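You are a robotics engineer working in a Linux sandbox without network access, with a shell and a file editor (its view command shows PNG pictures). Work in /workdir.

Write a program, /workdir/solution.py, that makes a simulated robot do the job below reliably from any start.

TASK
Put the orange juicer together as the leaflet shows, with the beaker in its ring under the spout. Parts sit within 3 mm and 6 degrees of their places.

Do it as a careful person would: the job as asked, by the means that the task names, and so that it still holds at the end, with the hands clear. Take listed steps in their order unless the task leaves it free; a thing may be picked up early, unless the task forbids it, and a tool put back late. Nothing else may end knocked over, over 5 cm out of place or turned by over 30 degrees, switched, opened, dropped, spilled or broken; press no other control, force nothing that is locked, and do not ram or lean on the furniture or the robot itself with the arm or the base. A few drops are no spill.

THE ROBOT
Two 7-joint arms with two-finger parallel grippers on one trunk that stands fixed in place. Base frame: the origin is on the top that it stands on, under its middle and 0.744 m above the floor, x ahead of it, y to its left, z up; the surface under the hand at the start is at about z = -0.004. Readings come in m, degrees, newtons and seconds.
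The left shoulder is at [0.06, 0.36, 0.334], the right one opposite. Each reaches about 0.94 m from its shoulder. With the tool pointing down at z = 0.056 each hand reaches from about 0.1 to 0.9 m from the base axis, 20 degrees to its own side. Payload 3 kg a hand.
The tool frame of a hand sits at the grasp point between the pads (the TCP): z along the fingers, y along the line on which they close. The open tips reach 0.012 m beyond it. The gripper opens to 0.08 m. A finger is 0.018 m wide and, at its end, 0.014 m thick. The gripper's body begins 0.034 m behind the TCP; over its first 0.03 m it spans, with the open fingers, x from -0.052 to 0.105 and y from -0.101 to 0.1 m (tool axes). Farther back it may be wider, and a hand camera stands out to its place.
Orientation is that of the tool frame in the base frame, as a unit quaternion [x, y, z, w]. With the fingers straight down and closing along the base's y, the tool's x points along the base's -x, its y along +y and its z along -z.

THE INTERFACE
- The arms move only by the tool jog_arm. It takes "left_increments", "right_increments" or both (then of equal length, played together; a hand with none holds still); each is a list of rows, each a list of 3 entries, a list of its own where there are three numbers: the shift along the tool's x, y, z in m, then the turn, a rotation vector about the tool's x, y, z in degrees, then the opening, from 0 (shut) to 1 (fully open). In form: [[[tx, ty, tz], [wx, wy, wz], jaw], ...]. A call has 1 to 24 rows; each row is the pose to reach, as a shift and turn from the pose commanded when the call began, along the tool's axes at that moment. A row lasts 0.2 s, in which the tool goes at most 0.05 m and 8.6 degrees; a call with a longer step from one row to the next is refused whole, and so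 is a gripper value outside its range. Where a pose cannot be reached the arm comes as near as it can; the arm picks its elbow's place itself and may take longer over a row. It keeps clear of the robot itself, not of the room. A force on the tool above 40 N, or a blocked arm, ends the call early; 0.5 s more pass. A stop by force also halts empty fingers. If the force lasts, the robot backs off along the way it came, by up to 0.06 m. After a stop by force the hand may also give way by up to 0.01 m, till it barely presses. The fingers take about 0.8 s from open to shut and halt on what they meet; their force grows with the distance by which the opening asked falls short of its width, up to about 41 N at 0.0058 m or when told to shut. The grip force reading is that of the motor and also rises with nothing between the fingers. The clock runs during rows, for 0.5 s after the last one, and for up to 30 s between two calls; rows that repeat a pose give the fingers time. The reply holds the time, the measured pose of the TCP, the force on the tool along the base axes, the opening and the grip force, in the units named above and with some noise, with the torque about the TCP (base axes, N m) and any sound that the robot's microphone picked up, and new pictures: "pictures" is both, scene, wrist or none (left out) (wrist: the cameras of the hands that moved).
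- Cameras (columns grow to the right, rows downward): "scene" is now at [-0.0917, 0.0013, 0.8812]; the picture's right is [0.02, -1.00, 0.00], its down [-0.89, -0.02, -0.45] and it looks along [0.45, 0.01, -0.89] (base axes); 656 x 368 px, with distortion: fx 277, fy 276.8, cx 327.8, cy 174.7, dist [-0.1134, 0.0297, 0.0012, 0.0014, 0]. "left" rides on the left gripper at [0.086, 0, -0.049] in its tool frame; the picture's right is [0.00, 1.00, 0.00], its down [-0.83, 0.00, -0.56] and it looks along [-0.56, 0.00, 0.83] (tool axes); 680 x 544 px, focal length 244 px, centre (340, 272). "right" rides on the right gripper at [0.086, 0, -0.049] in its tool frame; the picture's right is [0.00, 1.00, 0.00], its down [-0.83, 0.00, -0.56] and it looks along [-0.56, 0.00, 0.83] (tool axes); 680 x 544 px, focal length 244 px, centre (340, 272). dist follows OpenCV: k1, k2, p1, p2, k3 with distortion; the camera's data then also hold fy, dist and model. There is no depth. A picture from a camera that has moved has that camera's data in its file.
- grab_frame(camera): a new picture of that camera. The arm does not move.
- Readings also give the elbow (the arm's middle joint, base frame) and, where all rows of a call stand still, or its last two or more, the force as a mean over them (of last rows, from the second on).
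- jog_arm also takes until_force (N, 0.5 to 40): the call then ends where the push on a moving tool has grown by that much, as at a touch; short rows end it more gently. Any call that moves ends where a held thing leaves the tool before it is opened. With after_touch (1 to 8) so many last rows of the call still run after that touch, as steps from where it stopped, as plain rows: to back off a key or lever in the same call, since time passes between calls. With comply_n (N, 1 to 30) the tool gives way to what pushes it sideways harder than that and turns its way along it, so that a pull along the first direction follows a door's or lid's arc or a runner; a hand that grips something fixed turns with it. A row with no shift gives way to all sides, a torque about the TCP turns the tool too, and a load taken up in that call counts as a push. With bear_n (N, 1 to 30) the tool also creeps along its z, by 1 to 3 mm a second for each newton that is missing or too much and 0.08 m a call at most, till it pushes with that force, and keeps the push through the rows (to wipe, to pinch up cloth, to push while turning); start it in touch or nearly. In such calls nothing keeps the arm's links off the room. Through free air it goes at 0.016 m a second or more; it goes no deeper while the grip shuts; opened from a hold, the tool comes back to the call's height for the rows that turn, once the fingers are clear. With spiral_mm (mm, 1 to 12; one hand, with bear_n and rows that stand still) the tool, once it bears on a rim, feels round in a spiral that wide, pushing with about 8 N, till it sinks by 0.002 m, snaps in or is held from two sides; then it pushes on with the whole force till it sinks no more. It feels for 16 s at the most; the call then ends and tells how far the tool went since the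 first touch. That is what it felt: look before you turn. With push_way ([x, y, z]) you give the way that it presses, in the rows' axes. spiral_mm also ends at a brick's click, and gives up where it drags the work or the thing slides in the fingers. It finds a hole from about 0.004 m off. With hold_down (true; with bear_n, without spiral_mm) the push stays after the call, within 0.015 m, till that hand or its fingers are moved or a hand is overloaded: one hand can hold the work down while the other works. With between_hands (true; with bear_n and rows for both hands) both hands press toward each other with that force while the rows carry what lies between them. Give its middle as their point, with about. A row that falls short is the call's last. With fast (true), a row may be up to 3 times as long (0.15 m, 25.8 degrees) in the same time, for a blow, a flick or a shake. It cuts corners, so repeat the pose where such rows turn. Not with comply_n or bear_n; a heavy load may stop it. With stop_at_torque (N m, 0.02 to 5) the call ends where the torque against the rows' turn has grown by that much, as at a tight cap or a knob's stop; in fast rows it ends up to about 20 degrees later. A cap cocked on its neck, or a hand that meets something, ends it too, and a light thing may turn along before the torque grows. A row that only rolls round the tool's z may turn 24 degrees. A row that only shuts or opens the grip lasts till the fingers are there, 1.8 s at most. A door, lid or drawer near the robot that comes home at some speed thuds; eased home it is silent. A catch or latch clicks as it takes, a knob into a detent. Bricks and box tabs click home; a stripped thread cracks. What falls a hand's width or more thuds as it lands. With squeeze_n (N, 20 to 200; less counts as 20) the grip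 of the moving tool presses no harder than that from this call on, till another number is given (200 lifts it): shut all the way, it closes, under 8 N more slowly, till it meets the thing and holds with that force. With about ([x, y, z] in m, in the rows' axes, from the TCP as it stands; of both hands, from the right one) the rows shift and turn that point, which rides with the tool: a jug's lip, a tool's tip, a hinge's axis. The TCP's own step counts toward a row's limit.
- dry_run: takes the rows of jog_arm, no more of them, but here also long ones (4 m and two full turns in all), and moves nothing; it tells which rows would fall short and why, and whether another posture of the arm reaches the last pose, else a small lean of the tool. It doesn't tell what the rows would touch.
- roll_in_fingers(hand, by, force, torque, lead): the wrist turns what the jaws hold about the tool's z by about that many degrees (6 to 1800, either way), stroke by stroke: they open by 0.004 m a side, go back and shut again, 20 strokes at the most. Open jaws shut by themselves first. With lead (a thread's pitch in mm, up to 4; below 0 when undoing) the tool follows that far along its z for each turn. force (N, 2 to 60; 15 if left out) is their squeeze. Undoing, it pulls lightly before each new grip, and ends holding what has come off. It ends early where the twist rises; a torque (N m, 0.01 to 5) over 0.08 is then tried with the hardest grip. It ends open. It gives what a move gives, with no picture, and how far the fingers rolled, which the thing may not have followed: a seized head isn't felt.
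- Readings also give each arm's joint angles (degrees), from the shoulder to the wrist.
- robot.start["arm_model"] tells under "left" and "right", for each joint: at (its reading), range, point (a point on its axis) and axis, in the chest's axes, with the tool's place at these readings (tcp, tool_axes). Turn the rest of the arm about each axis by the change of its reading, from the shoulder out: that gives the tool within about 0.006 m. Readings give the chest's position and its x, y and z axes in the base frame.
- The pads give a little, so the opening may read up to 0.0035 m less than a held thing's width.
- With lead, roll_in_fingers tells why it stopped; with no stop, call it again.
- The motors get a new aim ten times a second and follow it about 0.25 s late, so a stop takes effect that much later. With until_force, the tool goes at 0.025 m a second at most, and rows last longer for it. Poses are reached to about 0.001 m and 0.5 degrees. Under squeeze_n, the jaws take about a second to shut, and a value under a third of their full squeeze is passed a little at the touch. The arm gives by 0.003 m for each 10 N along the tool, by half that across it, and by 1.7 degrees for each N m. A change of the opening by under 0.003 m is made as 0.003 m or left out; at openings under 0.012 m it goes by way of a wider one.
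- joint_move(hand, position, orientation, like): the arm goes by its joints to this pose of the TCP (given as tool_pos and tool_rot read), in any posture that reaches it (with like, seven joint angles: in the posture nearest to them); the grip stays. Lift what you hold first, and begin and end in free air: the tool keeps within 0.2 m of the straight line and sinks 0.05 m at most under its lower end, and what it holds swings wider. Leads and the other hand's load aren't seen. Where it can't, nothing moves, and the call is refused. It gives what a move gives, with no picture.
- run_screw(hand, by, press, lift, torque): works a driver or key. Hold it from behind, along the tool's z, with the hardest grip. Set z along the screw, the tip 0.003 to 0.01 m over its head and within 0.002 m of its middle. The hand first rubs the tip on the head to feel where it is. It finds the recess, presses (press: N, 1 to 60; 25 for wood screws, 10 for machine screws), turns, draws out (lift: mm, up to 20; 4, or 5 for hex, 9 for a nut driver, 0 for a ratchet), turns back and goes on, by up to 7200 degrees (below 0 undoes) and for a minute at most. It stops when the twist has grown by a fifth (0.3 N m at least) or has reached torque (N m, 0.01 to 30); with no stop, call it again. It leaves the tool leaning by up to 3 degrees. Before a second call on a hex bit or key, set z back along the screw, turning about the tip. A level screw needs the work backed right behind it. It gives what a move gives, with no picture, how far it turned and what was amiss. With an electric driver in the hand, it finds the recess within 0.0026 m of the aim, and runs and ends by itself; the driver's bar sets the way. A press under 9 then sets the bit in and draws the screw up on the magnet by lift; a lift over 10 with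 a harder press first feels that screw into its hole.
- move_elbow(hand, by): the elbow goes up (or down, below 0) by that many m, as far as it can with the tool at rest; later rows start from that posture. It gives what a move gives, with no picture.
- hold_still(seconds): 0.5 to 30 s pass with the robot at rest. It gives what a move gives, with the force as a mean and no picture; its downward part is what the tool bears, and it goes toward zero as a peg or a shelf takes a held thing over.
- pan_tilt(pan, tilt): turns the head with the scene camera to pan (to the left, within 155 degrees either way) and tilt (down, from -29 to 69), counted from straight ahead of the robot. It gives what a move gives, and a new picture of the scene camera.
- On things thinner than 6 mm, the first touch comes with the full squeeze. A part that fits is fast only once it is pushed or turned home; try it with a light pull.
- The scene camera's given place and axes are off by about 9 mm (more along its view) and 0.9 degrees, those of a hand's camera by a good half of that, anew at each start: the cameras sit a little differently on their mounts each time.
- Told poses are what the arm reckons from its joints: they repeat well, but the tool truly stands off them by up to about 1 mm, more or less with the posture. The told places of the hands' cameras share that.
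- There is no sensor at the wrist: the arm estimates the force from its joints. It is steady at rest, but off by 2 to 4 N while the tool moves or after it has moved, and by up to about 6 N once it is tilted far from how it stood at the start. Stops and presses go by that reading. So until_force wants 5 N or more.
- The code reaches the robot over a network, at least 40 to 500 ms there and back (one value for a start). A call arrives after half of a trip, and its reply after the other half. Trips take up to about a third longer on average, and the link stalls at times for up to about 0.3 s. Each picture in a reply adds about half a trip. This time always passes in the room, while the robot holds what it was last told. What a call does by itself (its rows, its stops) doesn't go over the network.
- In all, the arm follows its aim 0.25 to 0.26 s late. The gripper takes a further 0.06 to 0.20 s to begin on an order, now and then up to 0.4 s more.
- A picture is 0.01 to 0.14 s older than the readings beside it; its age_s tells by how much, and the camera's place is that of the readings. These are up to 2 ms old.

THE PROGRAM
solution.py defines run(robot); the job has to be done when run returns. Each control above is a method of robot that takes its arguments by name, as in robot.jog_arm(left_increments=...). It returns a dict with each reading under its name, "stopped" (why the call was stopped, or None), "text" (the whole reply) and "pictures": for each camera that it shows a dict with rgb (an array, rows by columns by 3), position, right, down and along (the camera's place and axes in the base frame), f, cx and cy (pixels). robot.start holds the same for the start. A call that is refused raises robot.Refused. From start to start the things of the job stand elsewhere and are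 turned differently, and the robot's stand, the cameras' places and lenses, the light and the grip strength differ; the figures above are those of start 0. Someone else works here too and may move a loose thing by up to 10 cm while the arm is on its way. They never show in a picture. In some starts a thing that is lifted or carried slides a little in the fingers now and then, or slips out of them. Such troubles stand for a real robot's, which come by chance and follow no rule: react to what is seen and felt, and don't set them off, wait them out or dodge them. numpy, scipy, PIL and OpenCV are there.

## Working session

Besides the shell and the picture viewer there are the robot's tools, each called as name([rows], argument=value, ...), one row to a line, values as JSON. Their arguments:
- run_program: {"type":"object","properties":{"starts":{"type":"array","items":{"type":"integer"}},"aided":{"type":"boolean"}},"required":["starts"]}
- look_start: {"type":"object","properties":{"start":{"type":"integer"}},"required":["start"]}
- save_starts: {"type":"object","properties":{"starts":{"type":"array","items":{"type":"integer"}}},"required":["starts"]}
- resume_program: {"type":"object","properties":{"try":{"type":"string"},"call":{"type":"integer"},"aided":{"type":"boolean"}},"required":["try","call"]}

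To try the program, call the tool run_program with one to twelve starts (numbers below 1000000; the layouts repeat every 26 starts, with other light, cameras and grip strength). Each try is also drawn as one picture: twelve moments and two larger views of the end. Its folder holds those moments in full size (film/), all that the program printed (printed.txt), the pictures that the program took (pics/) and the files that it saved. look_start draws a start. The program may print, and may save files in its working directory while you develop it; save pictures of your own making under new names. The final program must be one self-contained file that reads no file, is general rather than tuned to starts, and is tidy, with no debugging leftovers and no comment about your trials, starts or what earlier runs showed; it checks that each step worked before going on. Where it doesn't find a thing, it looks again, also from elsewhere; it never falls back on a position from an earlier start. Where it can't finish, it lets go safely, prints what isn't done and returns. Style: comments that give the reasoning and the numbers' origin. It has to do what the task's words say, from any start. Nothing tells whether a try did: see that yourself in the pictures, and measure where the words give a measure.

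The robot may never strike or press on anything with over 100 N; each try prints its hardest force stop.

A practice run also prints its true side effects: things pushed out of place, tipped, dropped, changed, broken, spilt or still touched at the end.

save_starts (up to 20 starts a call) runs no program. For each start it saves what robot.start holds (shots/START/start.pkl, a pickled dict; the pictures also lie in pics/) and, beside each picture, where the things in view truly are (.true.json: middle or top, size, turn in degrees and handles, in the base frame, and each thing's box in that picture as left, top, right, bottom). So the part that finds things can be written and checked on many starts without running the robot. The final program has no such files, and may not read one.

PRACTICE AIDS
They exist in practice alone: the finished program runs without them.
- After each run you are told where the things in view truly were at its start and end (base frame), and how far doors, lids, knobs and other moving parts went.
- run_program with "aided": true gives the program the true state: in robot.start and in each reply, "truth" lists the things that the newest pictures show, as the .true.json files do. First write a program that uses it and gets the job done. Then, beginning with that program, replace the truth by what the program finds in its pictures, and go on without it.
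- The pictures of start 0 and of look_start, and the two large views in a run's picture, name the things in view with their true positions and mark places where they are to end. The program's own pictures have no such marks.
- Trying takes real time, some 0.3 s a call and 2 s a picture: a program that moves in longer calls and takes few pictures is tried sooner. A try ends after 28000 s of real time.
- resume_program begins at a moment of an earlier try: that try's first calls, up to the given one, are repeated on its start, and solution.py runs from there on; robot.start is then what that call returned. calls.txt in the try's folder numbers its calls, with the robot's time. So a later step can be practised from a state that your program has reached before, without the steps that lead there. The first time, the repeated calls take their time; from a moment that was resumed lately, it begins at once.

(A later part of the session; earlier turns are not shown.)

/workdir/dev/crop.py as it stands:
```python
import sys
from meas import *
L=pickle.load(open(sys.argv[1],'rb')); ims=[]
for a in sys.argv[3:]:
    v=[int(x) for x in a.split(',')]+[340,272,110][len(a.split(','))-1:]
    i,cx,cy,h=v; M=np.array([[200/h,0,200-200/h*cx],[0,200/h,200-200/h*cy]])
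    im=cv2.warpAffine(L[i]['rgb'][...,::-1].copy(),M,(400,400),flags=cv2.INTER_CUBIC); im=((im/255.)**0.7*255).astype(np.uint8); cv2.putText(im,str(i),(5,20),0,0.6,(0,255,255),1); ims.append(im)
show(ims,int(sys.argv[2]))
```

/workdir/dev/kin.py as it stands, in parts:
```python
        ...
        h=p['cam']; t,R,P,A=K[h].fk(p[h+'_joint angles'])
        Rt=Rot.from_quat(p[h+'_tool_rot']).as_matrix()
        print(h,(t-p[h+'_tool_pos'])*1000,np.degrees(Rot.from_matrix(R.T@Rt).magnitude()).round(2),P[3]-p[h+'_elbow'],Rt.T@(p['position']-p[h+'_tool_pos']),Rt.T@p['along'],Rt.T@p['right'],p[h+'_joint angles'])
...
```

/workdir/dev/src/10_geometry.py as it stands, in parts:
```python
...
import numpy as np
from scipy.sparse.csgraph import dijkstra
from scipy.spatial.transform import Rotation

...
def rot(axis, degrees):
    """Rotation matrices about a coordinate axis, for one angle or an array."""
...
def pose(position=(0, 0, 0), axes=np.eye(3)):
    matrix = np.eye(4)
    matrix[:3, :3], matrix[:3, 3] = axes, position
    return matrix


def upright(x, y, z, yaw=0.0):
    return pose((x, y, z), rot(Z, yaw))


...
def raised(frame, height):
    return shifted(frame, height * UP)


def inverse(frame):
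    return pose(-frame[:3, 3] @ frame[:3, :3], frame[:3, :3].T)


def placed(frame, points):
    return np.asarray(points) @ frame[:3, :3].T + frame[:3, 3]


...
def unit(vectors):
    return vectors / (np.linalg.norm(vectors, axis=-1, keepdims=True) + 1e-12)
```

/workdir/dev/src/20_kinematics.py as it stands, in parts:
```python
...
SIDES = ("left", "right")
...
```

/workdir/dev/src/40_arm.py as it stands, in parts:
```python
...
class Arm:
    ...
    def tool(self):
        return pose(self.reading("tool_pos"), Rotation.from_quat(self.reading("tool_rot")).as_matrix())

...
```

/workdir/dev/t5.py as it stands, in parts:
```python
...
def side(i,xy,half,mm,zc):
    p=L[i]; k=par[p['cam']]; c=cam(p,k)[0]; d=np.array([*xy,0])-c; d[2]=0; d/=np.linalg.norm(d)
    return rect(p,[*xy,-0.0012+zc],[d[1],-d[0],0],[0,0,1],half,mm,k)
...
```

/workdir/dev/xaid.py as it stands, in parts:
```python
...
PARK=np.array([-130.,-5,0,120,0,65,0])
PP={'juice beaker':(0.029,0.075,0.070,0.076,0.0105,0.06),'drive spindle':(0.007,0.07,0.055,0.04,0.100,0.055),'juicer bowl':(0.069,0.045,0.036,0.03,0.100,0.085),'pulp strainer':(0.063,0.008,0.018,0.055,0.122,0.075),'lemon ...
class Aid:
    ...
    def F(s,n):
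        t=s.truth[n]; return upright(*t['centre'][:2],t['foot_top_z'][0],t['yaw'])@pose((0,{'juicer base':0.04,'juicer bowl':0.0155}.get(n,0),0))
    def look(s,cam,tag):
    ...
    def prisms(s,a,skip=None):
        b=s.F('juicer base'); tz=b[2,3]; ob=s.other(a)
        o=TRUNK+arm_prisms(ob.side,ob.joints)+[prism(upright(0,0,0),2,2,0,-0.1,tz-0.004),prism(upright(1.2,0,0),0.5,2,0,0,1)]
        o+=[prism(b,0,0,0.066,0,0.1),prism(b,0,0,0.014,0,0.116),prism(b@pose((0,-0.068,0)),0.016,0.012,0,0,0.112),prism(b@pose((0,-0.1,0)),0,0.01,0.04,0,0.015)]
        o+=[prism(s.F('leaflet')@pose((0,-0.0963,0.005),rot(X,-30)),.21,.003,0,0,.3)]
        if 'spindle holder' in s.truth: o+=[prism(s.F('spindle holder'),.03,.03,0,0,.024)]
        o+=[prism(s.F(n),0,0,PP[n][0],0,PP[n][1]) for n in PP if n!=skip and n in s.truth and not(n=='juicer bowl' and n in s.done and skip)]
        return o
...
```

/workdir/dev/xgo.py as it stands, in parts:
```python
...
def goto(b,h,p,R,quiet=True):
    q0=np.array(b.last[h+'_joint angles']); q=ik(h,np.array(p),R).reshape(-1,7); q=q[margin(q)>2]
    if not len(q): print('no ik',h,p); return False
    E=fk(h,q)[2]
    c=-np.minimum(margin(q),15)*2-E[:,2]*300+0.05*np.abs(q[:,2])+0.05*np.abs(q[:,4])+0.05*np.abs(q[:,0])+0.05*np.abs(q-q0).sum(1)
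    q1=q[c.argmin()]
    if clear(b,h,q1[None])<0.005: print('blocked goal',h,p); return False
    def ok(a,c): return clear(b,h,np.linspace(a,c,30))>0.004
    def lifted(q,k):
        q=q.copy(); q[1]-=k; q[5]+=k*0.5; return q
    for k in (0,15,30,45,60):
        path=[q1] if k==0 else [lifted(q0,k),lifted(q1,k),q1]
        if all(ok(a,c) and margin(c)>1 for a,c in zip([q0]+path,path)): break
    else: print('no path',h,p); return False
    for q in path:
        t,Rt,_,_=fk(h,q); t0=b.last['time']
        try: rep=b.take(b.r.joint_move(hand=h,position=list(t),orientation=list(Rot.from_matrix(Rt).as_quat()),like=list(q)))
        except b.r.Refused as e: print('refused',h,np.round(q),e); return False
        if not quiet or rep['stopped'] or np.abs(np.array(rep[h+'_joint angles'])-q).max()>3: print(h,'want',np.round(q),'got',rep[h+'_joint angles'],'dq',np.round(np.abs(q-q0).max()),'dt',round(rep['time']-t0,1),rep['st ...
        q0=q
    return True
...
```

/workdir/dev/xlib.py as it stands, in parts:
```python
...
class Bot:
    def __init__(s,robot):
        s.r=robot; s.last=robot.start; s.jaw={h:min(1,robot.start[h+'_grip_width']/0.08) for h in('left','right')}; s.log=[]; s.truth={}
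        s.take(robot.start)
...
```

View /tmp/m1.png

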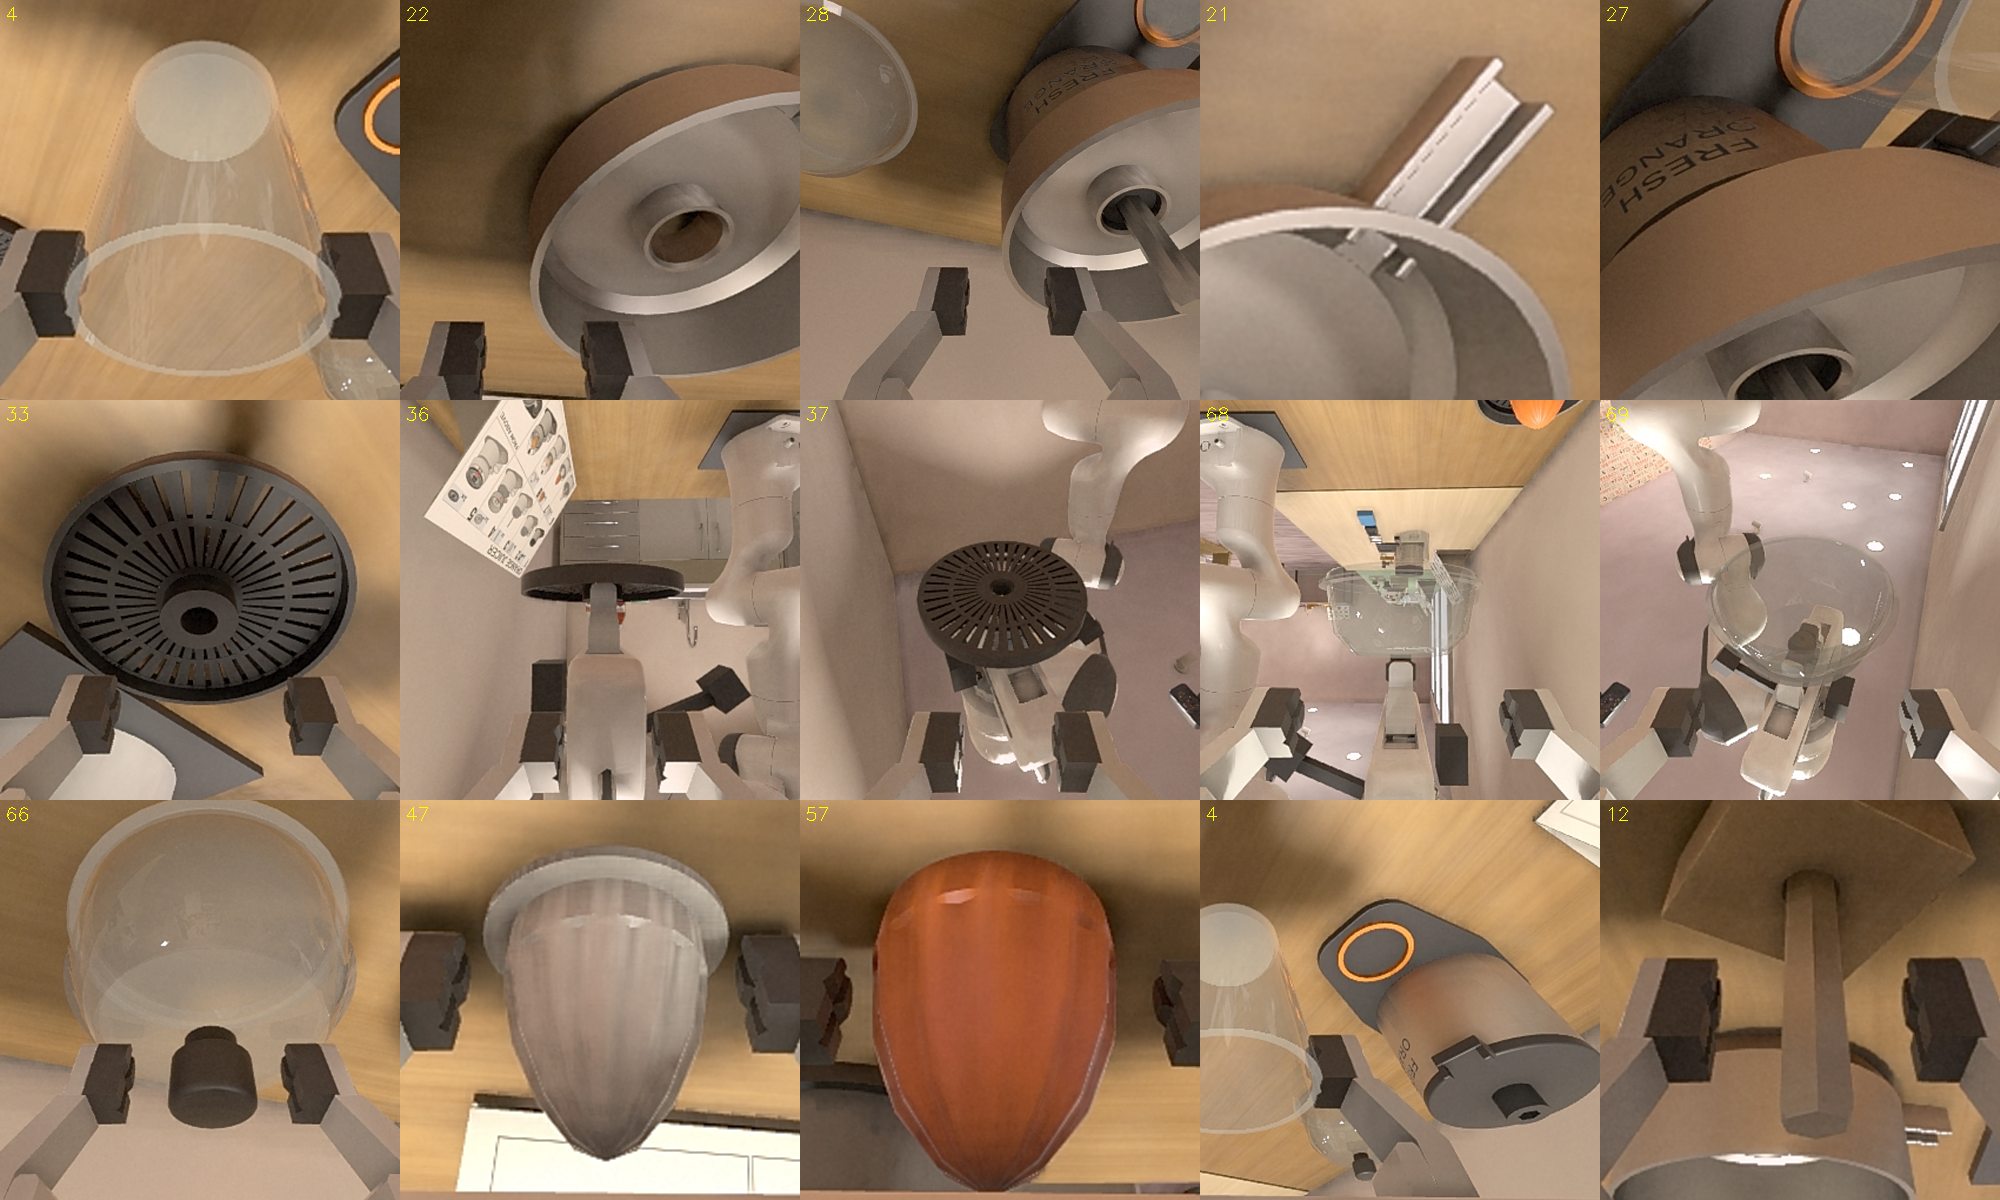

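```bash
cd /workdir/dev && python3 crop.py ../runs/016_start28/log.pkl 4 2,205,405,50 6,470,405,50 2,130,450,110 8,560,450,110 6,520,200,110 8,140,240,100 3,320,250,100 5,320,60,120 && cp /tmp/m.png /tmp/m1.png
```

```text
(no output)
```

View /tmp/m1.png

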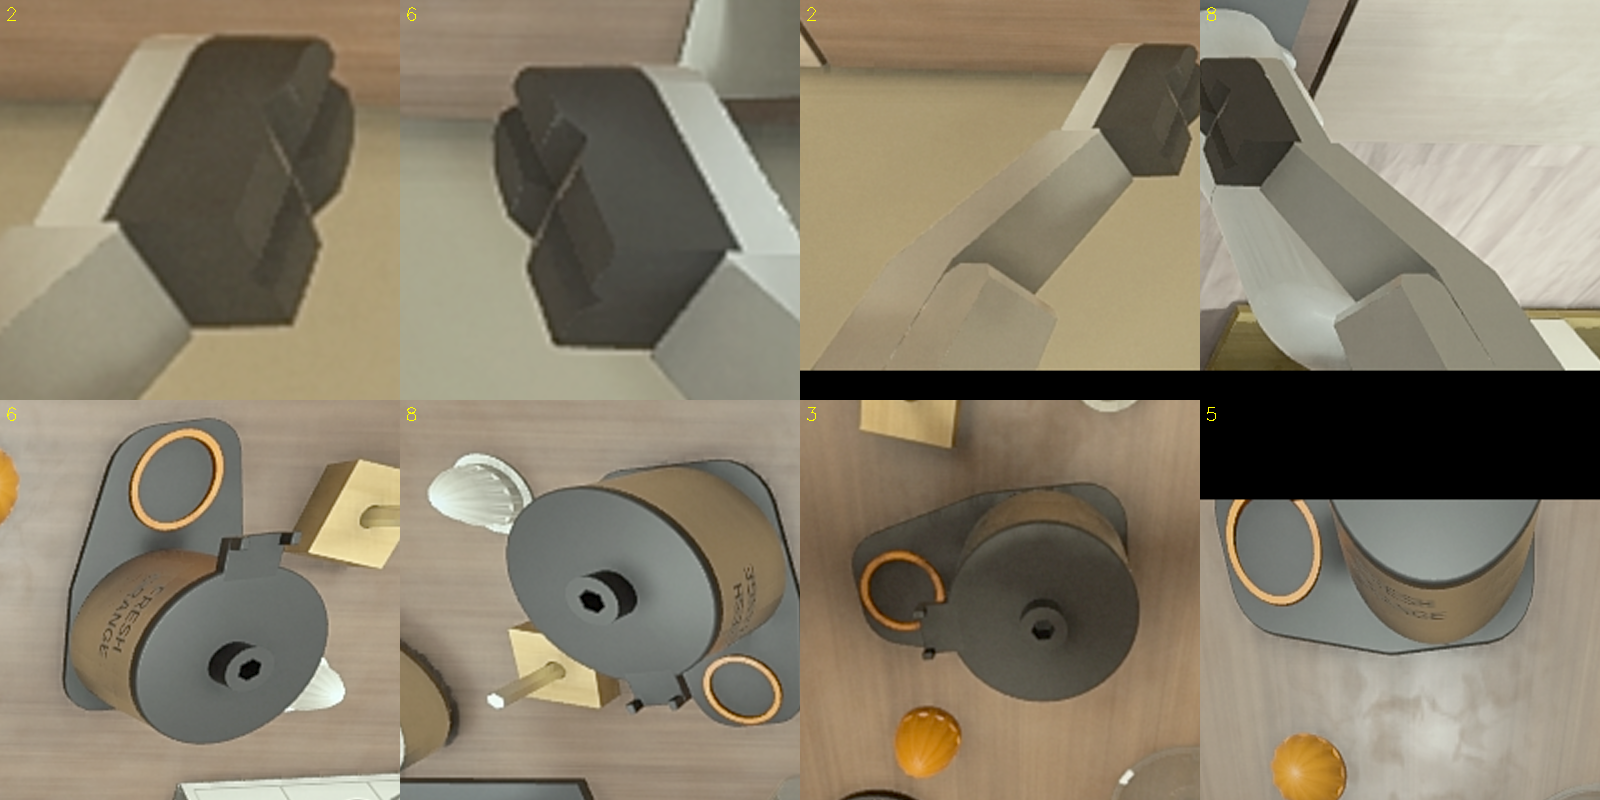

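```bash
cd /workdir/dev && python3 - <<'E'
import re
s=open('src/10_geometry.py').read()
s=s.replace("from scipy.sparse.csgraph import dijkstra\n","from scipy.spatial import ConvexHull\n")
s=s.replace('''def placed(frame, points):''','''def nudged(frame, twist):
    """The frame moved by a shift and a rotation vector (radians), both along its own axes."""
    return frame @ pose(twist[:3], Rotation.from_rotvec(twist[3:]).as_matrix())


def twist_between(a, b):
    move = inverse(a) @ b
    return np.concatenate([move[:3, 3], Rotation.from_matrix(move[:3, :3]).as_rotvec()])


def placed(frame, points):''')
open('src/10_geometry.py','w').write(s)
E
cat > src/50_shapes.py <<'E'
# ---------------------------------------------------------------------------
# Shapes: what a camera can see of a thing, as short pieces of edge between two faces
# ---------------------------------------------------------------------------
MM = 0.001
EDGE = np.dtype([("point", float, 3), ("along", float, 3), ("faces", float, (2, 3)),
                 ("crease", float), ("clear", bool), ("round", bool)])


@dataclass
class Shape:
    """Edge pieces, and the solids that hide what is behind them.

    A piece shows where one of its faces turns away from the camera, and with the weight
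    of its crease where both are seen. The pieces marked round look the same at any yaw.
    """
    edges: np.ndarray
    profiles: list = field(default_factory=list)  # solids of revolution: (axis, [(radius, z)])
    hulls: list = field(default_factory=list)  # convex solids: the planes of their faces

    def __add__(self, other):
        return Shape(np.concatenate([self.edges, other.edges]),
                     self.profiles + other.profiles, self.hulls + other.hulls)

    def only(self, chosen):
        return Shape(self.edges[chosen], self.profiles, self.hulls)

    def hides(self, points, eye):
        """Which points a solid hides from the eye; both are in the shape's frame."""
        sight = eye - points
        hidden = np.zeros(len(points), bool)
        with np.errstate(invalid="ignore", divide="ignore"):
            for planes in self.hulls:
                closing = sight @ planes[:, :3].T
                crossing = -(points @ planes[:, :3].T + planes[:, 3]) / closing
                hidden |= (np.where(closing < 0, crossing, 0).max(1, initial=0)
                           < np.where(closing >= 0, crossing, 1).min(1, initial=1))
            for axis, profile in self.profiles:
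                # Each stretch of the profile sweeps a cone; solve for the share of it where the sight line hits.
                (radius, z), (widening, rise) = profile[:-1].T, np.diff(profile, axis=0).T
                start, rate = (z - points[:, 2:]) / sight[:, 2:], rise / sight[:, 2:]
                off = points[:, :2] - axis
                oo, os, ss = ((u * v).sum(1, keepdims=True)
                              for u, v in ((off, off), (off, sight[:, :2]), (sight[:, :2], sight[:, :2])))
                a = ss * rate ** 2 - widening ** 2
                b = rate * (os + start * ss) - radius * widening
                c = oo + 2 * start * os + start ** 2 * ss - radius ** 2
                for root in np.sqrt(b * b - a * c) * [[[1]], [[-1]]]:
                    share = (root - b) / a
                    hidden |= ((np.abs(share - 0.5) <= 0.5) & (np.abs(start + share * rate - 0.5) < 0.5)).any(1)
        return hidden


def pieces(start, end, faces=((0, 0, 0), (0, 0, 0)), crease=1.0):
    """A straight edge in pieces of about 5 mm. Without faces it shows from every side."""
    start, end = np.asarray(start, float), np.asarray(end, float)
    count = int(np.linalg.norm(end - start) / 5.3) + 1
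    edges = np.zeros(count, EDGE)
    edges["point"] = MM * (start + np.outer(np.arange(count) + 0.5, end - start) / count)
    edges["along"], edges["faces"], edges["crease"] = MM * (end - start) / count, faces, crease
    edges["clear"] = not np.any(faces)
    return edges


def loft(loops, creases, corner):
    """Edges of the skin over loops of points (loops, corners, 3) that run counterclockwise."""
    onward = np.roll(loops, -1, 1)
    normals = unit(np.cross(onward[1:] - loops[:-1], loops[1:] - onward[:-1]))
    edges = []
    for j, i in np.ndindex(normals.shape[:2]):
        edges.append(pieces(loops[j, i], loops[j + 1, i], normals[j, [i - 1, i]], corner * (abs(normals[j, i, Z]) < 0.5)))
        if j:
            edges.append(pieces(loops[j, i], onward[j, i], normals[[j - 1, j], i], creases[j]))
    return np.concatenate(edges)


def polygon(sides, first=0.0):
    return rot(Z, first + np.arange(sides) * 360 / sides)[:, :2, X]


def lathe(profile, at=(0, 0), clear=False):
    """A solid of revolution. The profile's rows (radius, z, crease) run outward, up and inward."""
    profile = np.array(profile, float)
    ring = polygon(60 if profile[:, 0].max() > 45 else 36 if profile[:, 0].max() > 18 else 24)
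    ring = ring * 2 / (1 + np.cos(np.pi / len(ring)))  # corners and sides straddle the true circle
    loops = np.array([np.c_[at + radius * ring, np.full(len(ring), z)] for radius, z, _ in profile])
    edges = loft(loops, profile[:, 2], 0)
    edges["clear"], edges["round"] = clear, not np.any(at)
    return Shape(edges, [] if clear else [(MM * np.array(at), MM * profile[:, :2])])


def block(outline, bottom, top, crease=0.6, corner=0.4, foot=0.0):
    """An upright prism on a convex, counterclockwise outline."""
    outline = np.array(outline, float)
    middle = 0 * outline + outline.mean(0)
    loops = np.array([np.c_[loop, np.full(len(outline), z)]
                      for loop, z in ((middle, bottom), (outline, bottom), (outline, top), (middle, top))])
    return Shape(loft(loops, (0, foot, crease, 0), corner), hulls=[hull(loops[1:3].reshape(-1, 3))])


def hull(points):
    return np.unique(ConvexHull(MM * np.array(points, float)).equations.round(9), axis=0)


def rectangle(x0, x1, y0, y1):
    return [(x0, y0), (x1, y0), (x1, y1), (x0, y1)]


def hexagon(across_flats):
    return polygon(6, 30) * across_flats / np.sqrt(3)


def mirrored(half):
    """A counterclockwise outline from its half at positive x."""
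    return half + [(-x, y) for x, y in half[::-1]]


def lines(*ends, crease=1.0):
    return Shape(np.concatenate([pieces(start, end, crease=crease) for start, end in ends]))


def loop(outline, z):
    corners = [(x, y, z) for x, y in outline]
    return lines(*zip(corners, corners[1:] + corners[:1]))


E
cat > src/60_vision.py <<'E'
# ---------------------------------------------------------------------------
# Seeing: shapes are searched for, and then fitted to, the edges in calibrated pictures
# ---------------------------------------------------------------------------
@dataclass
class Body:
    shape: Shape
    frame: np.ndarray


def sampled(image, pixels):
    """The image's values at pixel positions (rows, columns, 2)."""
    return cv2.remap(image, pixels.astype(np.float32), None, cv2.INTER_LINEAR)


class View:
    """A picture of a hand's camera. The arm's mount corrects where the camera is said to be."""
    PALM_ROW = 470  # the gripper's body may cover the picture below this row

    def __init__(self, arm, picture):
        self.arm, self.tool = arm, arm.tool
        axes = Rotation.from_matrix(np.array([picture[key] for key in ("right", "down", "along")]).T)
        self.told = pose(picture["position"], axes.as_matrix())
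        self.focal = picture["f"]
        self.centre = np.array([picture["cx"], picture["cy"]]) - 0.5  # counted from the first pixel's middle
        self.image = cv2.GaussianBlur(picture["rgb"].astype(np.float32), (0, 0), 0.7)
        self.fingers = [Body(FINGER, self.tool @ upright(0, 0, 0, turn) @ pose((0, arm.width / 2, 0)))
                        for turn in (0, 180)]
        across, down = (cv2.Scharr(self.image, -1, *order, scale=1 / 32) for order in ((1, 0), (0, 1)))
        energy = (across ** 2 + down ** 2).sum(2)
        self.grain = max(float(np.sqrt(np.median(energy))), 0.7)
        # Each edge's direction as a vector at twice its angle; it has length 1 at any edge well above the grain.
        self.directions = (np.dstack([(across ** 2 - down ** 2).sum(2), 2 * (across * down).sum(2)])
                           / (energy + (2.5 * self.grain) ** 2)[..., None])
        self.directions[self.PALM_ROW:] = 0

    @property
    def frame(self):
        return self.told @ self.arm.mount

    def pixels(self, local):
        """Where points given in the camera's axes lie in the picture."""
        return local[..., :2] * (self.focal / np.maximum(local[..., 2:], 0.01)) + self.centre

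    def shows(self, pixels):
        return ((pixels > 3) & (pixels < (self.image.shape[1] - 4, self.PALM_ROW))).all(-1)

    def outline(self, body, others=()):
        """The visible edge pieces of a body: their points in the camera's axes, their normals
        in the picture, and weights that grow with their lengths there."""
        edges, camera = body.shape.edges, self.frame
        to_camera = inverse(camera) @ body.frame
        eye = inverse(to_camera)[:3, 3]
        front = (np.einsum("nkj,nj->nk", edges["faces"], eye - edges["point"]) > 0).sum(1)
        weight = np.where(front == 1, np.where(edges["clear"], np.maximum(edges["crease"], 0.5), 1),
                          edges["crease"] * ((front == 2) | edges["clear"]))
        edges, weight = edges[weight > 0], weight[weight > 0]
        local = placed(to_camera, edges["point"])
        along = self.pixels(local + edges["along"] @ to_camera[:3, :3].T) - self.pixels(local)
        seen = np.flatnonzero(local[:, Z] > 0.03)
        lifted = edges["point"] + 0.0006 * unit(edges["faces"].sum(1))  # clear of the edge's own solid
        for other in [body] + [other for other in others if other is not body]:
            to_other = inverse(other.frame) @ body.frame
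            seen = seen[~other.shape.hides(placed(to_other, lifted[seen]), placed(to_other, eye))]
        weight = weight * np.minimum(np.linalg.norm(along, axis=1), 8)
        return local[seen], unit(along[seen] @ [[0, 1], [-1, 0]]), weight[seen]

    def nearest_edges(self, pixels, normals, reach):
        """How far along its normal an edge lies from each pixel, and how sure (0 to 1) that is.

        All edges within about the reach have a say, the nearer and clearer ones more.
        """
        steps = 0.5 * np.arange(-int(5 * reach) - 3, int(5 * reach) + 4)
        line = pixels[:, None] + steps[:, None] * normals[:, None]
        aside = 1.2 * normals[:, None] @ [[0, 1], [-1, 0]]
        left, middle, right = (sampled(self.image, line + k * aside) for k in (-1, 0, 1))
        colours = (left + middle + right) / 3
        slope = np.linalg.norm(colours[:, 2:] - colours[:, :-2], axis=2)
        askew = np.linalg.norm(left - right, axis=2)[:, 2:-2] / 2.4
        before, here, after = slope[:, :-2], slope[:, 1:-1], slope[:, 2:]
        offsets = steps[2:-2] + np.clip(0.25 * (before - after) / np.minimum(before - 2 * here + after, -1e-6), -0.3, 0.3)
        clearness = (here > before) * (here >= after) * here ** 2 / (here ** 2 + (3 * self.grain) ** 2 + (2.5 * askew) ** 2)
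        says = clearness ** 2 * np.exp(-0.5 * (offsets / reach) ** 2)
        return (says * offsets).sum(1) / (says.sum(1) + 1e-9), says.max(1)

    def equations(self, body, others, reach):
        """Weighted rows (slopes by a twist of the camera's axes, miss in pixels) for a body's edges."""
        local, normals, weight = self.outline(body, list(others) + self.fingers)
        inside = self.shows(self.pixels(local))
        local, normals, weight = local[inside], normals[inside], weight[inside]
        if not len(local):
            return np.zeros((0, 6)), np.zeros(0), np.zeros(2)
        miss, sure = self.nearest_edges(self.pixels(local), normals, reach)
        slope = np.c_[normals, -(normals * local[:, :2]).sum(1) / local[:, Z]] * self.focal / local[:, 2:]
        # Neighbouring pieces share their errors: 6 pixels of edge count as one measurement.
        root = np.sqrt(weight / 6 * sure) / reach
        return np.c_[slope, np.cross(local, slope)] * root[:, None], miss * root, np.array([weight @ sure, weight.sum()])


def twist_change(frame):
    """The matrix that turns a twist along a frame's own axes into one along its parent's."""
    axes = frame[:3, :3]
    return np.block([[axes, np.cross(frame[:3, 3], axes.T).T], [np.zeros((3, 3)), axes]])


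def leeway(aside, up, lean, turn):
    """Standard deviations of a twist, from metres and degrees."""
    return np.array([aside, aside, up, *np.radians([lean, lean, turn])])


REACHES = (2.5, 2.0, 1.5, 1.5, 1.0, 1.0, 0.7, 0.7, 0.7)  # pixels, from one round of a fit to the next


def fit(views, bodies, others, pivot, sigmas, reaches=REACHES):
    """Move bodies as one onto the edges in the views, by a twist of the pivot that stays within the sigmas.

    Returns the pivot's new frame and the share of the visible outline that lies on edges.
    """
    now = pivot
    for reach in reaches:
        normal, pull, tally = np.diag(sigmas ** -2.0), -twist_between(pivot, now) / sigmas ** 2, 0
        for view in views:
            for body in bodies:
                slopes, miss, found = view.equations(body, list(others) + list(bodies), reach)
                slopes = slopes @ twist_change(inverse(view.frame) @ now)
                normal, pull, tally = normal + slopes.T @ slopes, pull + slopes.T @ miss, tally + found
        moved = nudged(now, np.linalg.solve(normal, pull))
        for body in bodies:
            body.frame = moved @ inverse(now) @ body.frame
        now = moved
    return now, tally[0] / (tally[1] + 30)


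def calibrate(arm, views, bodies, reaches):
    """Fit the camera's mount, the table's height and the bodies' places on it, all at once.

    Views from all round tell the mount's turn and its shift across the tool; the finger tips
    tell its shift along the tool. Returns how much higher the table is than was thought.
    """
    prior = np.concatenate([leeway(0.004, 0.004, 0.6, 0.6), [0.01], np.tile([0.05, 0.05, 0.5], len(bodies))]) ** -2.0
    rise = 0.0
    for reach in reaches:
        normal, pull = np.diag(prior), np.zeros(len(prior))
        pull[:6] = -twist_between(np.eye(4), arm.mount) * prior[:6]
        for view in views:
            for k, body in enumerate(bodies + view.fingers):
                slopes, miss, _ = view.equations(body, bodies, reach)
                rows = np.zeros((len(miss), len(prior)))
                rows[:, :6] = -slopes
                if k < len(bodies):
                    own = slopes @ twist_change(inverse(view.frame) @ body.frame)
                    rows[:, [7 + 3 * k, 8 + 3 * k, 6, 9 + 3 * k]] = own[:, [0, 1, 2, 5]]
                normal, pull = normal + rows.T @ rows, pull + rows.T @ miss
        step = np.linalg.solve(normal, pull)
        arm.mount, rise = nudged(arm.mount, step[:6]), rise + step[6]
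        for body, (x, y, turn) in zip(bodies, step[7:].reshape(-1, 3)):
            body.frame = body.frame @ upright(x, y, step[6], np.degrees(turn))
    return rise


def scan(views, shape, frames, shifts, others=(), blur=1.5):
    """Scores (frames, shifts), from 0 to about 1, of how well the views show the shape so placed.

    The outline is worked out once for each frame, so the shifts have to be a few centimetres at most.
    """
    total, seen = np.zeros((2, len(frames), len(shifts)))
    for view in views:
        directions = cv2.GaussianBlur(view.directions, (0, 0), blur) * np.hypot(1, blur / 1.5)
        moves = (shifts @ view.frame[:3, :3]).astype(np.float32)
        for k, frame in enumerate(frames):
            local, normals, weight = view.outline(Body(shape, frame), list(others) + view.fingers)
            if len(local) < 3:
                continue
            chosen = np.searchsorted(np.cumsum(weight), (np.arange(SCAN_SAMPLES) + 0.5) / SCAN_SAMPLES * weight.sum())
            pixels = view.pixels(local[chosen].astype(np.float32) + moves[:, None])
            wanted = np.c_[normals[:, 0] ** 2 - normals[:, 1] ** 2, 2 * normals.prod(1)][chosen]
            share = np.sqrt(weight.sum()) / SCAN_SAMPLES
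            total[k] += share * (sampled(directions, pixels).reshape(len(shifts), -1) @ wanted.ravel())
            seen[k] += share * view.shows(pixels).sum(1)
    return total / (seen + 4)


SCAN_SAMPLES = 64


E
cat > src/55_parts.py <<'E'
# Sizes in mm, measured in calibrated pictures. Each part stands on z = 0, round its own axis;
# the base's ring and fork and the bowl's spout lie toward -y.
RING_OFFSET = 108.9
SHAPES = {
    "base": (lathe([(0, 10.5, 0), (64, 10.5, 0.5), (57, 94, 0.6), (58.1, 94, 0.6), (58.1, 99.1, 0.6), (55, 100.4, 0), (0, 100.4, 0)])
             + lathe([(0, 100.4, 0), (13.75, 100.4, 0.4), (13.75, 116, 0.5), (0, 116, 0)])
             + loop(hexagon(12.4), 116.2)
             + lathe([(27, 10.5, 0), (31.1, 10.5, 1), (31.1, 15, 0.3), (27, 15, 0.3), (27, 10.5, 1), (0, 10.5, 0)], at=(0, -RING_OFFSET))
             + block(mirrored([(22, -146), (36, -140), (44, -127), (66, -25), (66, 40), (58, 58), (40, 66)]), 3, 10.5, 0.4, 0)
             + block(rectangle(-16, 16, -78, -52), 92, 100.4, 0.2, 0)),
    "beaker": lathe([(0, 0, 0), (25, 0, 0.6), (29, 75, 1), (27, 75, 1), (23, 3, 1), (0, 3, 0)], clear=True),
    "spindle": block(hexagon(12), 0, 70),
    "holder": block(rectangle(-30, 30, -30, 30), 0, 24),
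    "bowl": (lathe([(0, 0, 0), (58, 0, 0), (68.5, 12, 0), (68.5, 45, 1), (65, 45, 1), (65, 14, 0.5), (55, 4, 0.5), (17, 4, 0.2),
                    (17, 22, 0.6), (14.5, 22, 0.8), (14.5, 0, 0)])
             + block(rectangle(-9, 9, -99, -67), 2, 12, 0.8, 0.2)),
    "strainer": lathe([(0, 0, 0), (63, 0, 0), (63, 10, 0.6), (60, 10, 0.6), (60, 3, 0.3), (15.5, 3, 0.3), (15.5, 16, 0.6), (7.5, 16, 0.8), (7.5, 0, 0)]),
    "lemon cone": lathe([(0, 0, 0), (27, 0, 0), (27, 3, 0.4), (20.4, 3, 0.3), (20.4, 12, 0), (18.5, 22, 0), (14, 32, 0), (7, 40.5, 0), (0, 43, 0)]),
    "orange cone": lathe([(0, 0, 0), (29, 0, 0), (29, 12, 0), (27, 25, 0), (21, 38, 0), (10, 50, 0), (0, 54, 0)]),
    "cover": (lathe([(62, 0, 0), (64, 0, 0.4), (64, 7, 0.5), (69, 7, 0.3), (69, 9, 0.3), (64, 9, 0.3), (64, 44, 0), (48, 62, 0.3), (0, 62, 0)], clear=True)
              + lathe([(0, 62, 0), (8, 62, 0), (8, 72, 0), (12.5, 74, 0), (12.5, 86, 0), (11, 88, 0.3), (0, 88, 0)])),
}
# The borders of a finger's rubber tip, and the whole finger as a solid; y points away from the pad.
FINGER = Shape(np.concatenate([lines(((x, 1.5, 12), (x, 8, 12)), ((x, 9, 10), (x, 9, -6)),
                                     ((x, 1.5, -8), (x, 8, -8))).edges for x in (8.7, -8.7)]
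                              + [lines(((7, 9, -8), (-7, 9, -8))).edges]),
               hulls=[hull([(x, y, z) for x in (-8, 8) for y in (0, 14) for z in (-7.5, 11.5)]),
                      hull([(x, y, z) for x in (-10, 10) for y, z in ((10, -9), (16, -9), (12, -40), (28, -40))])])
E
cat > vlib.py <<'E'
import glob,pickle,time,sys
src=''.join(open(f).read() for f in sorted(glob.glob('/workdir/dev/src/[1-6]*.py')))
exec(compile(src,'src','exec'))
np.set_printoptions(precision=2,suppress=True,linewidth=200)
NAMES={'juicer base':'base','juice beaker':'beaker','drive spindle':'spindle','spindle holder':'holder','juicer bowl':'bowl','pulp strainer':'strainer','lemon cone':'lemon cone','orange cone':'orange cone','dust cover':'cover','leaflet':'leaflet'}
class FakeArm:
    def __init__(s,side): s.side=side; s.mount=np.eye(4)
def mkview(e,arm):
    sd=e['cam']; arm.tool=pose(e[sd+'_tool_pos'],Rotation.from_quat(e[sd+'_tool_rot']).as_matrix()); arm.width=e[sd+'_grip_width']
    v=View(arm,e); v.rgb=e['rgb']; v.e=e; return v
def tframe(t):
    n=NAMES[t['name']]; z=t['foot_top_z'][0]
    return upright(*t['centre'][:2],z,t['yaw'])@pose((0,{'base':0.04,'bowl':0.0155}.get(n,0),0))
def truths(entries):
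    T={}
    for e in entries:
        for t in e.get('truth',[]):
            if t['name'] in NAMES: T[NAMES[t['name']]]=tframe(t)
    if 'holder' in T: T['holder'][2,3]=T['base'][2,3] if 'base' in T else T['holder'][2,3]-0.005
    elif 'spindle' in T: T['holder']=raised(T['spindle'],-0.005)
    return T
def survey(n):
    L=pickle.load(open(glob.glob(f'/workdir/runs/01[56]_start{n}/log.pkl')[0],'rb')); A={s:FakeArm(s) for s in SIDES}
    return A,[mkview(e,A[e['cam']]) for e in L[1:]],truths(L)
STARTS=[26,27,28,29,30,32,34,35,37,41,45,47,49,51]
def overlay(v,bodies,others=(),size=400,whole=False,label=''):
    O=[v.outline(b,list(others)+list(bodies)+v.fingers) for b in bodies]
    U=np.vstack([v.pixels(o[0]) for o in O]); N=np.vstack([o[1] for o in O]); k=v.shows(U); U=U[k]; N=N[k]
    if whole or not len(U): c0=np.array([340,272.]); s=size/680
    else: c0=(U.min(0)+U.max(0))/2; s=min(size*0.88/max(np.ptp(U,axis=0).max(),1),7)
    M=np.array([[s,0,size/2-s*c0[0]],[0,s,size/2-s*c0[1]]]); im=cv2.warpAffine(v.rgb[...,::-1].copy(),M,(size,size),flags=cv2.INTER_CUBIC); im=((im/255.)**0.65*255).astype(np.uint8)
    for u in U: cv2.circle(im,tuple(np.round((u*s+M[:,2])*8).astype(int)),7,(0,255,0),-1,cv2.LINE_AA,3)
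    cv2.putText(im,label,(5,18),0,0.55,(0,255,255),1)
    return im
def show(ims,n=5,fn='/tmp/m.png'):
    ims=list(ims)
    while len(ims)%n: ims.append(ims[0]*0)
    cv2.imwrite(fn,np.vstack([np.hstack(ims[i:i+n]) for i in range(0,len(ims),n)]))
def mm6(t): return np.r_[t[:3]*1000,np.degrees(t[3:])]
E
cat > v1.py <<'E'
from vlib import *
A,V,T=survey(28)
for s in SIDES:
    B={n:Body(SHAPES[n],T[n].copy()) for n in SHAPES}; vs=[v for v in V if v.arm.side==s]; t=time.time()
    print(mm6(twist_between(np.eye(4),inverse(vs[0].tool)@vs[0].told)),vs[0].grain)
    r=calibrate(A[s],vs,list(B.values()),(4,4,3,3)+REACHES)
    print(s,mm6(twist_between(np.eye(4),A[s].mount)),r*1000,time.time()-t)
    for n in B: print('  ',n,mm6(twist_between(T[n],B[n].frame)))
o=list(B.values())
show([overlay(V[i],[B[n]],o) for i,n in ((5,'base'),(7,'base'),(4,'base'),(4,'beaker'),(5,'holder'),(5,'spindle'),(6,'bowl'),(5,'strainer'),(7,'lemon cone'),(5,'orange cone'),(7,'cover'),(4,'cover'))]+[overlay(V[5],V[5].fingers[k:k+1]) for k in (0,1)])
E
python3 v1.py
```

```text
[ 85.67   0.53 -49.07 -26.69 -26.95  87.09] 1.9156843423843384
left [-3.12  0.16  6.21  0.07 -0.34  0.06] 2.263183805132326 1.561366319656372
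   base [ 0.19  0.62  2.26  0.    0.   -0.38]
   beaker [-0.03 -1.24  2.26  0.    0.    0.95]
   spindle [-0.35  1.77  2.26  0.    0.   -0.58]
   holder [-0.5   1.66  2.26  0.    0.   -0.21]
   bowl [-1.25 -2.68  2.26  0.    0.   -1.5 ]
   strainer [-0.24 -1.45  2.26  0.    0.   -2.8 ]
   lemon cone [ 2.1   0.39  2.26  0.    0.   -0.14]
   orange cone [-0.34  0.53  2.26  0.    0.    3.99]
   cover [2.36 1.85 2.26 0.   0.   6.6 ]
[ 86.7    0.44 -47.99 -26.87 -26.83  87.09] 1.632396936416626
right [-1.   -2.22  2.44 -0.08 -0.22 -0.26] 2.3804609282825187 1.5854787826538086
   base [-0.13  0.68  2.38  0.    0.   -0.19]
   beaker [-0.35 -0.82  2.38  0.    0.   -4.48]
   spindle [ 0.06  1.18  2.38  0.    0.   -0.22]
   holder [-0.41  1.1   2.38  0.    0.    0.05]
   bowl [-0.57 -1.5   2.38  0.    0.   -3.32]
   strainer [-0.74 -0.12  2.38  0.    0.   -1.5 ]
   lemon cone [ 1.32  0.49  2.38  0.    0.   -4.  ]
   orange cone [0.54 0.69 2.38 0.   0.   0.72]
   cover [-0.49  1.34  2.38  0.    0.   -0.64]
```

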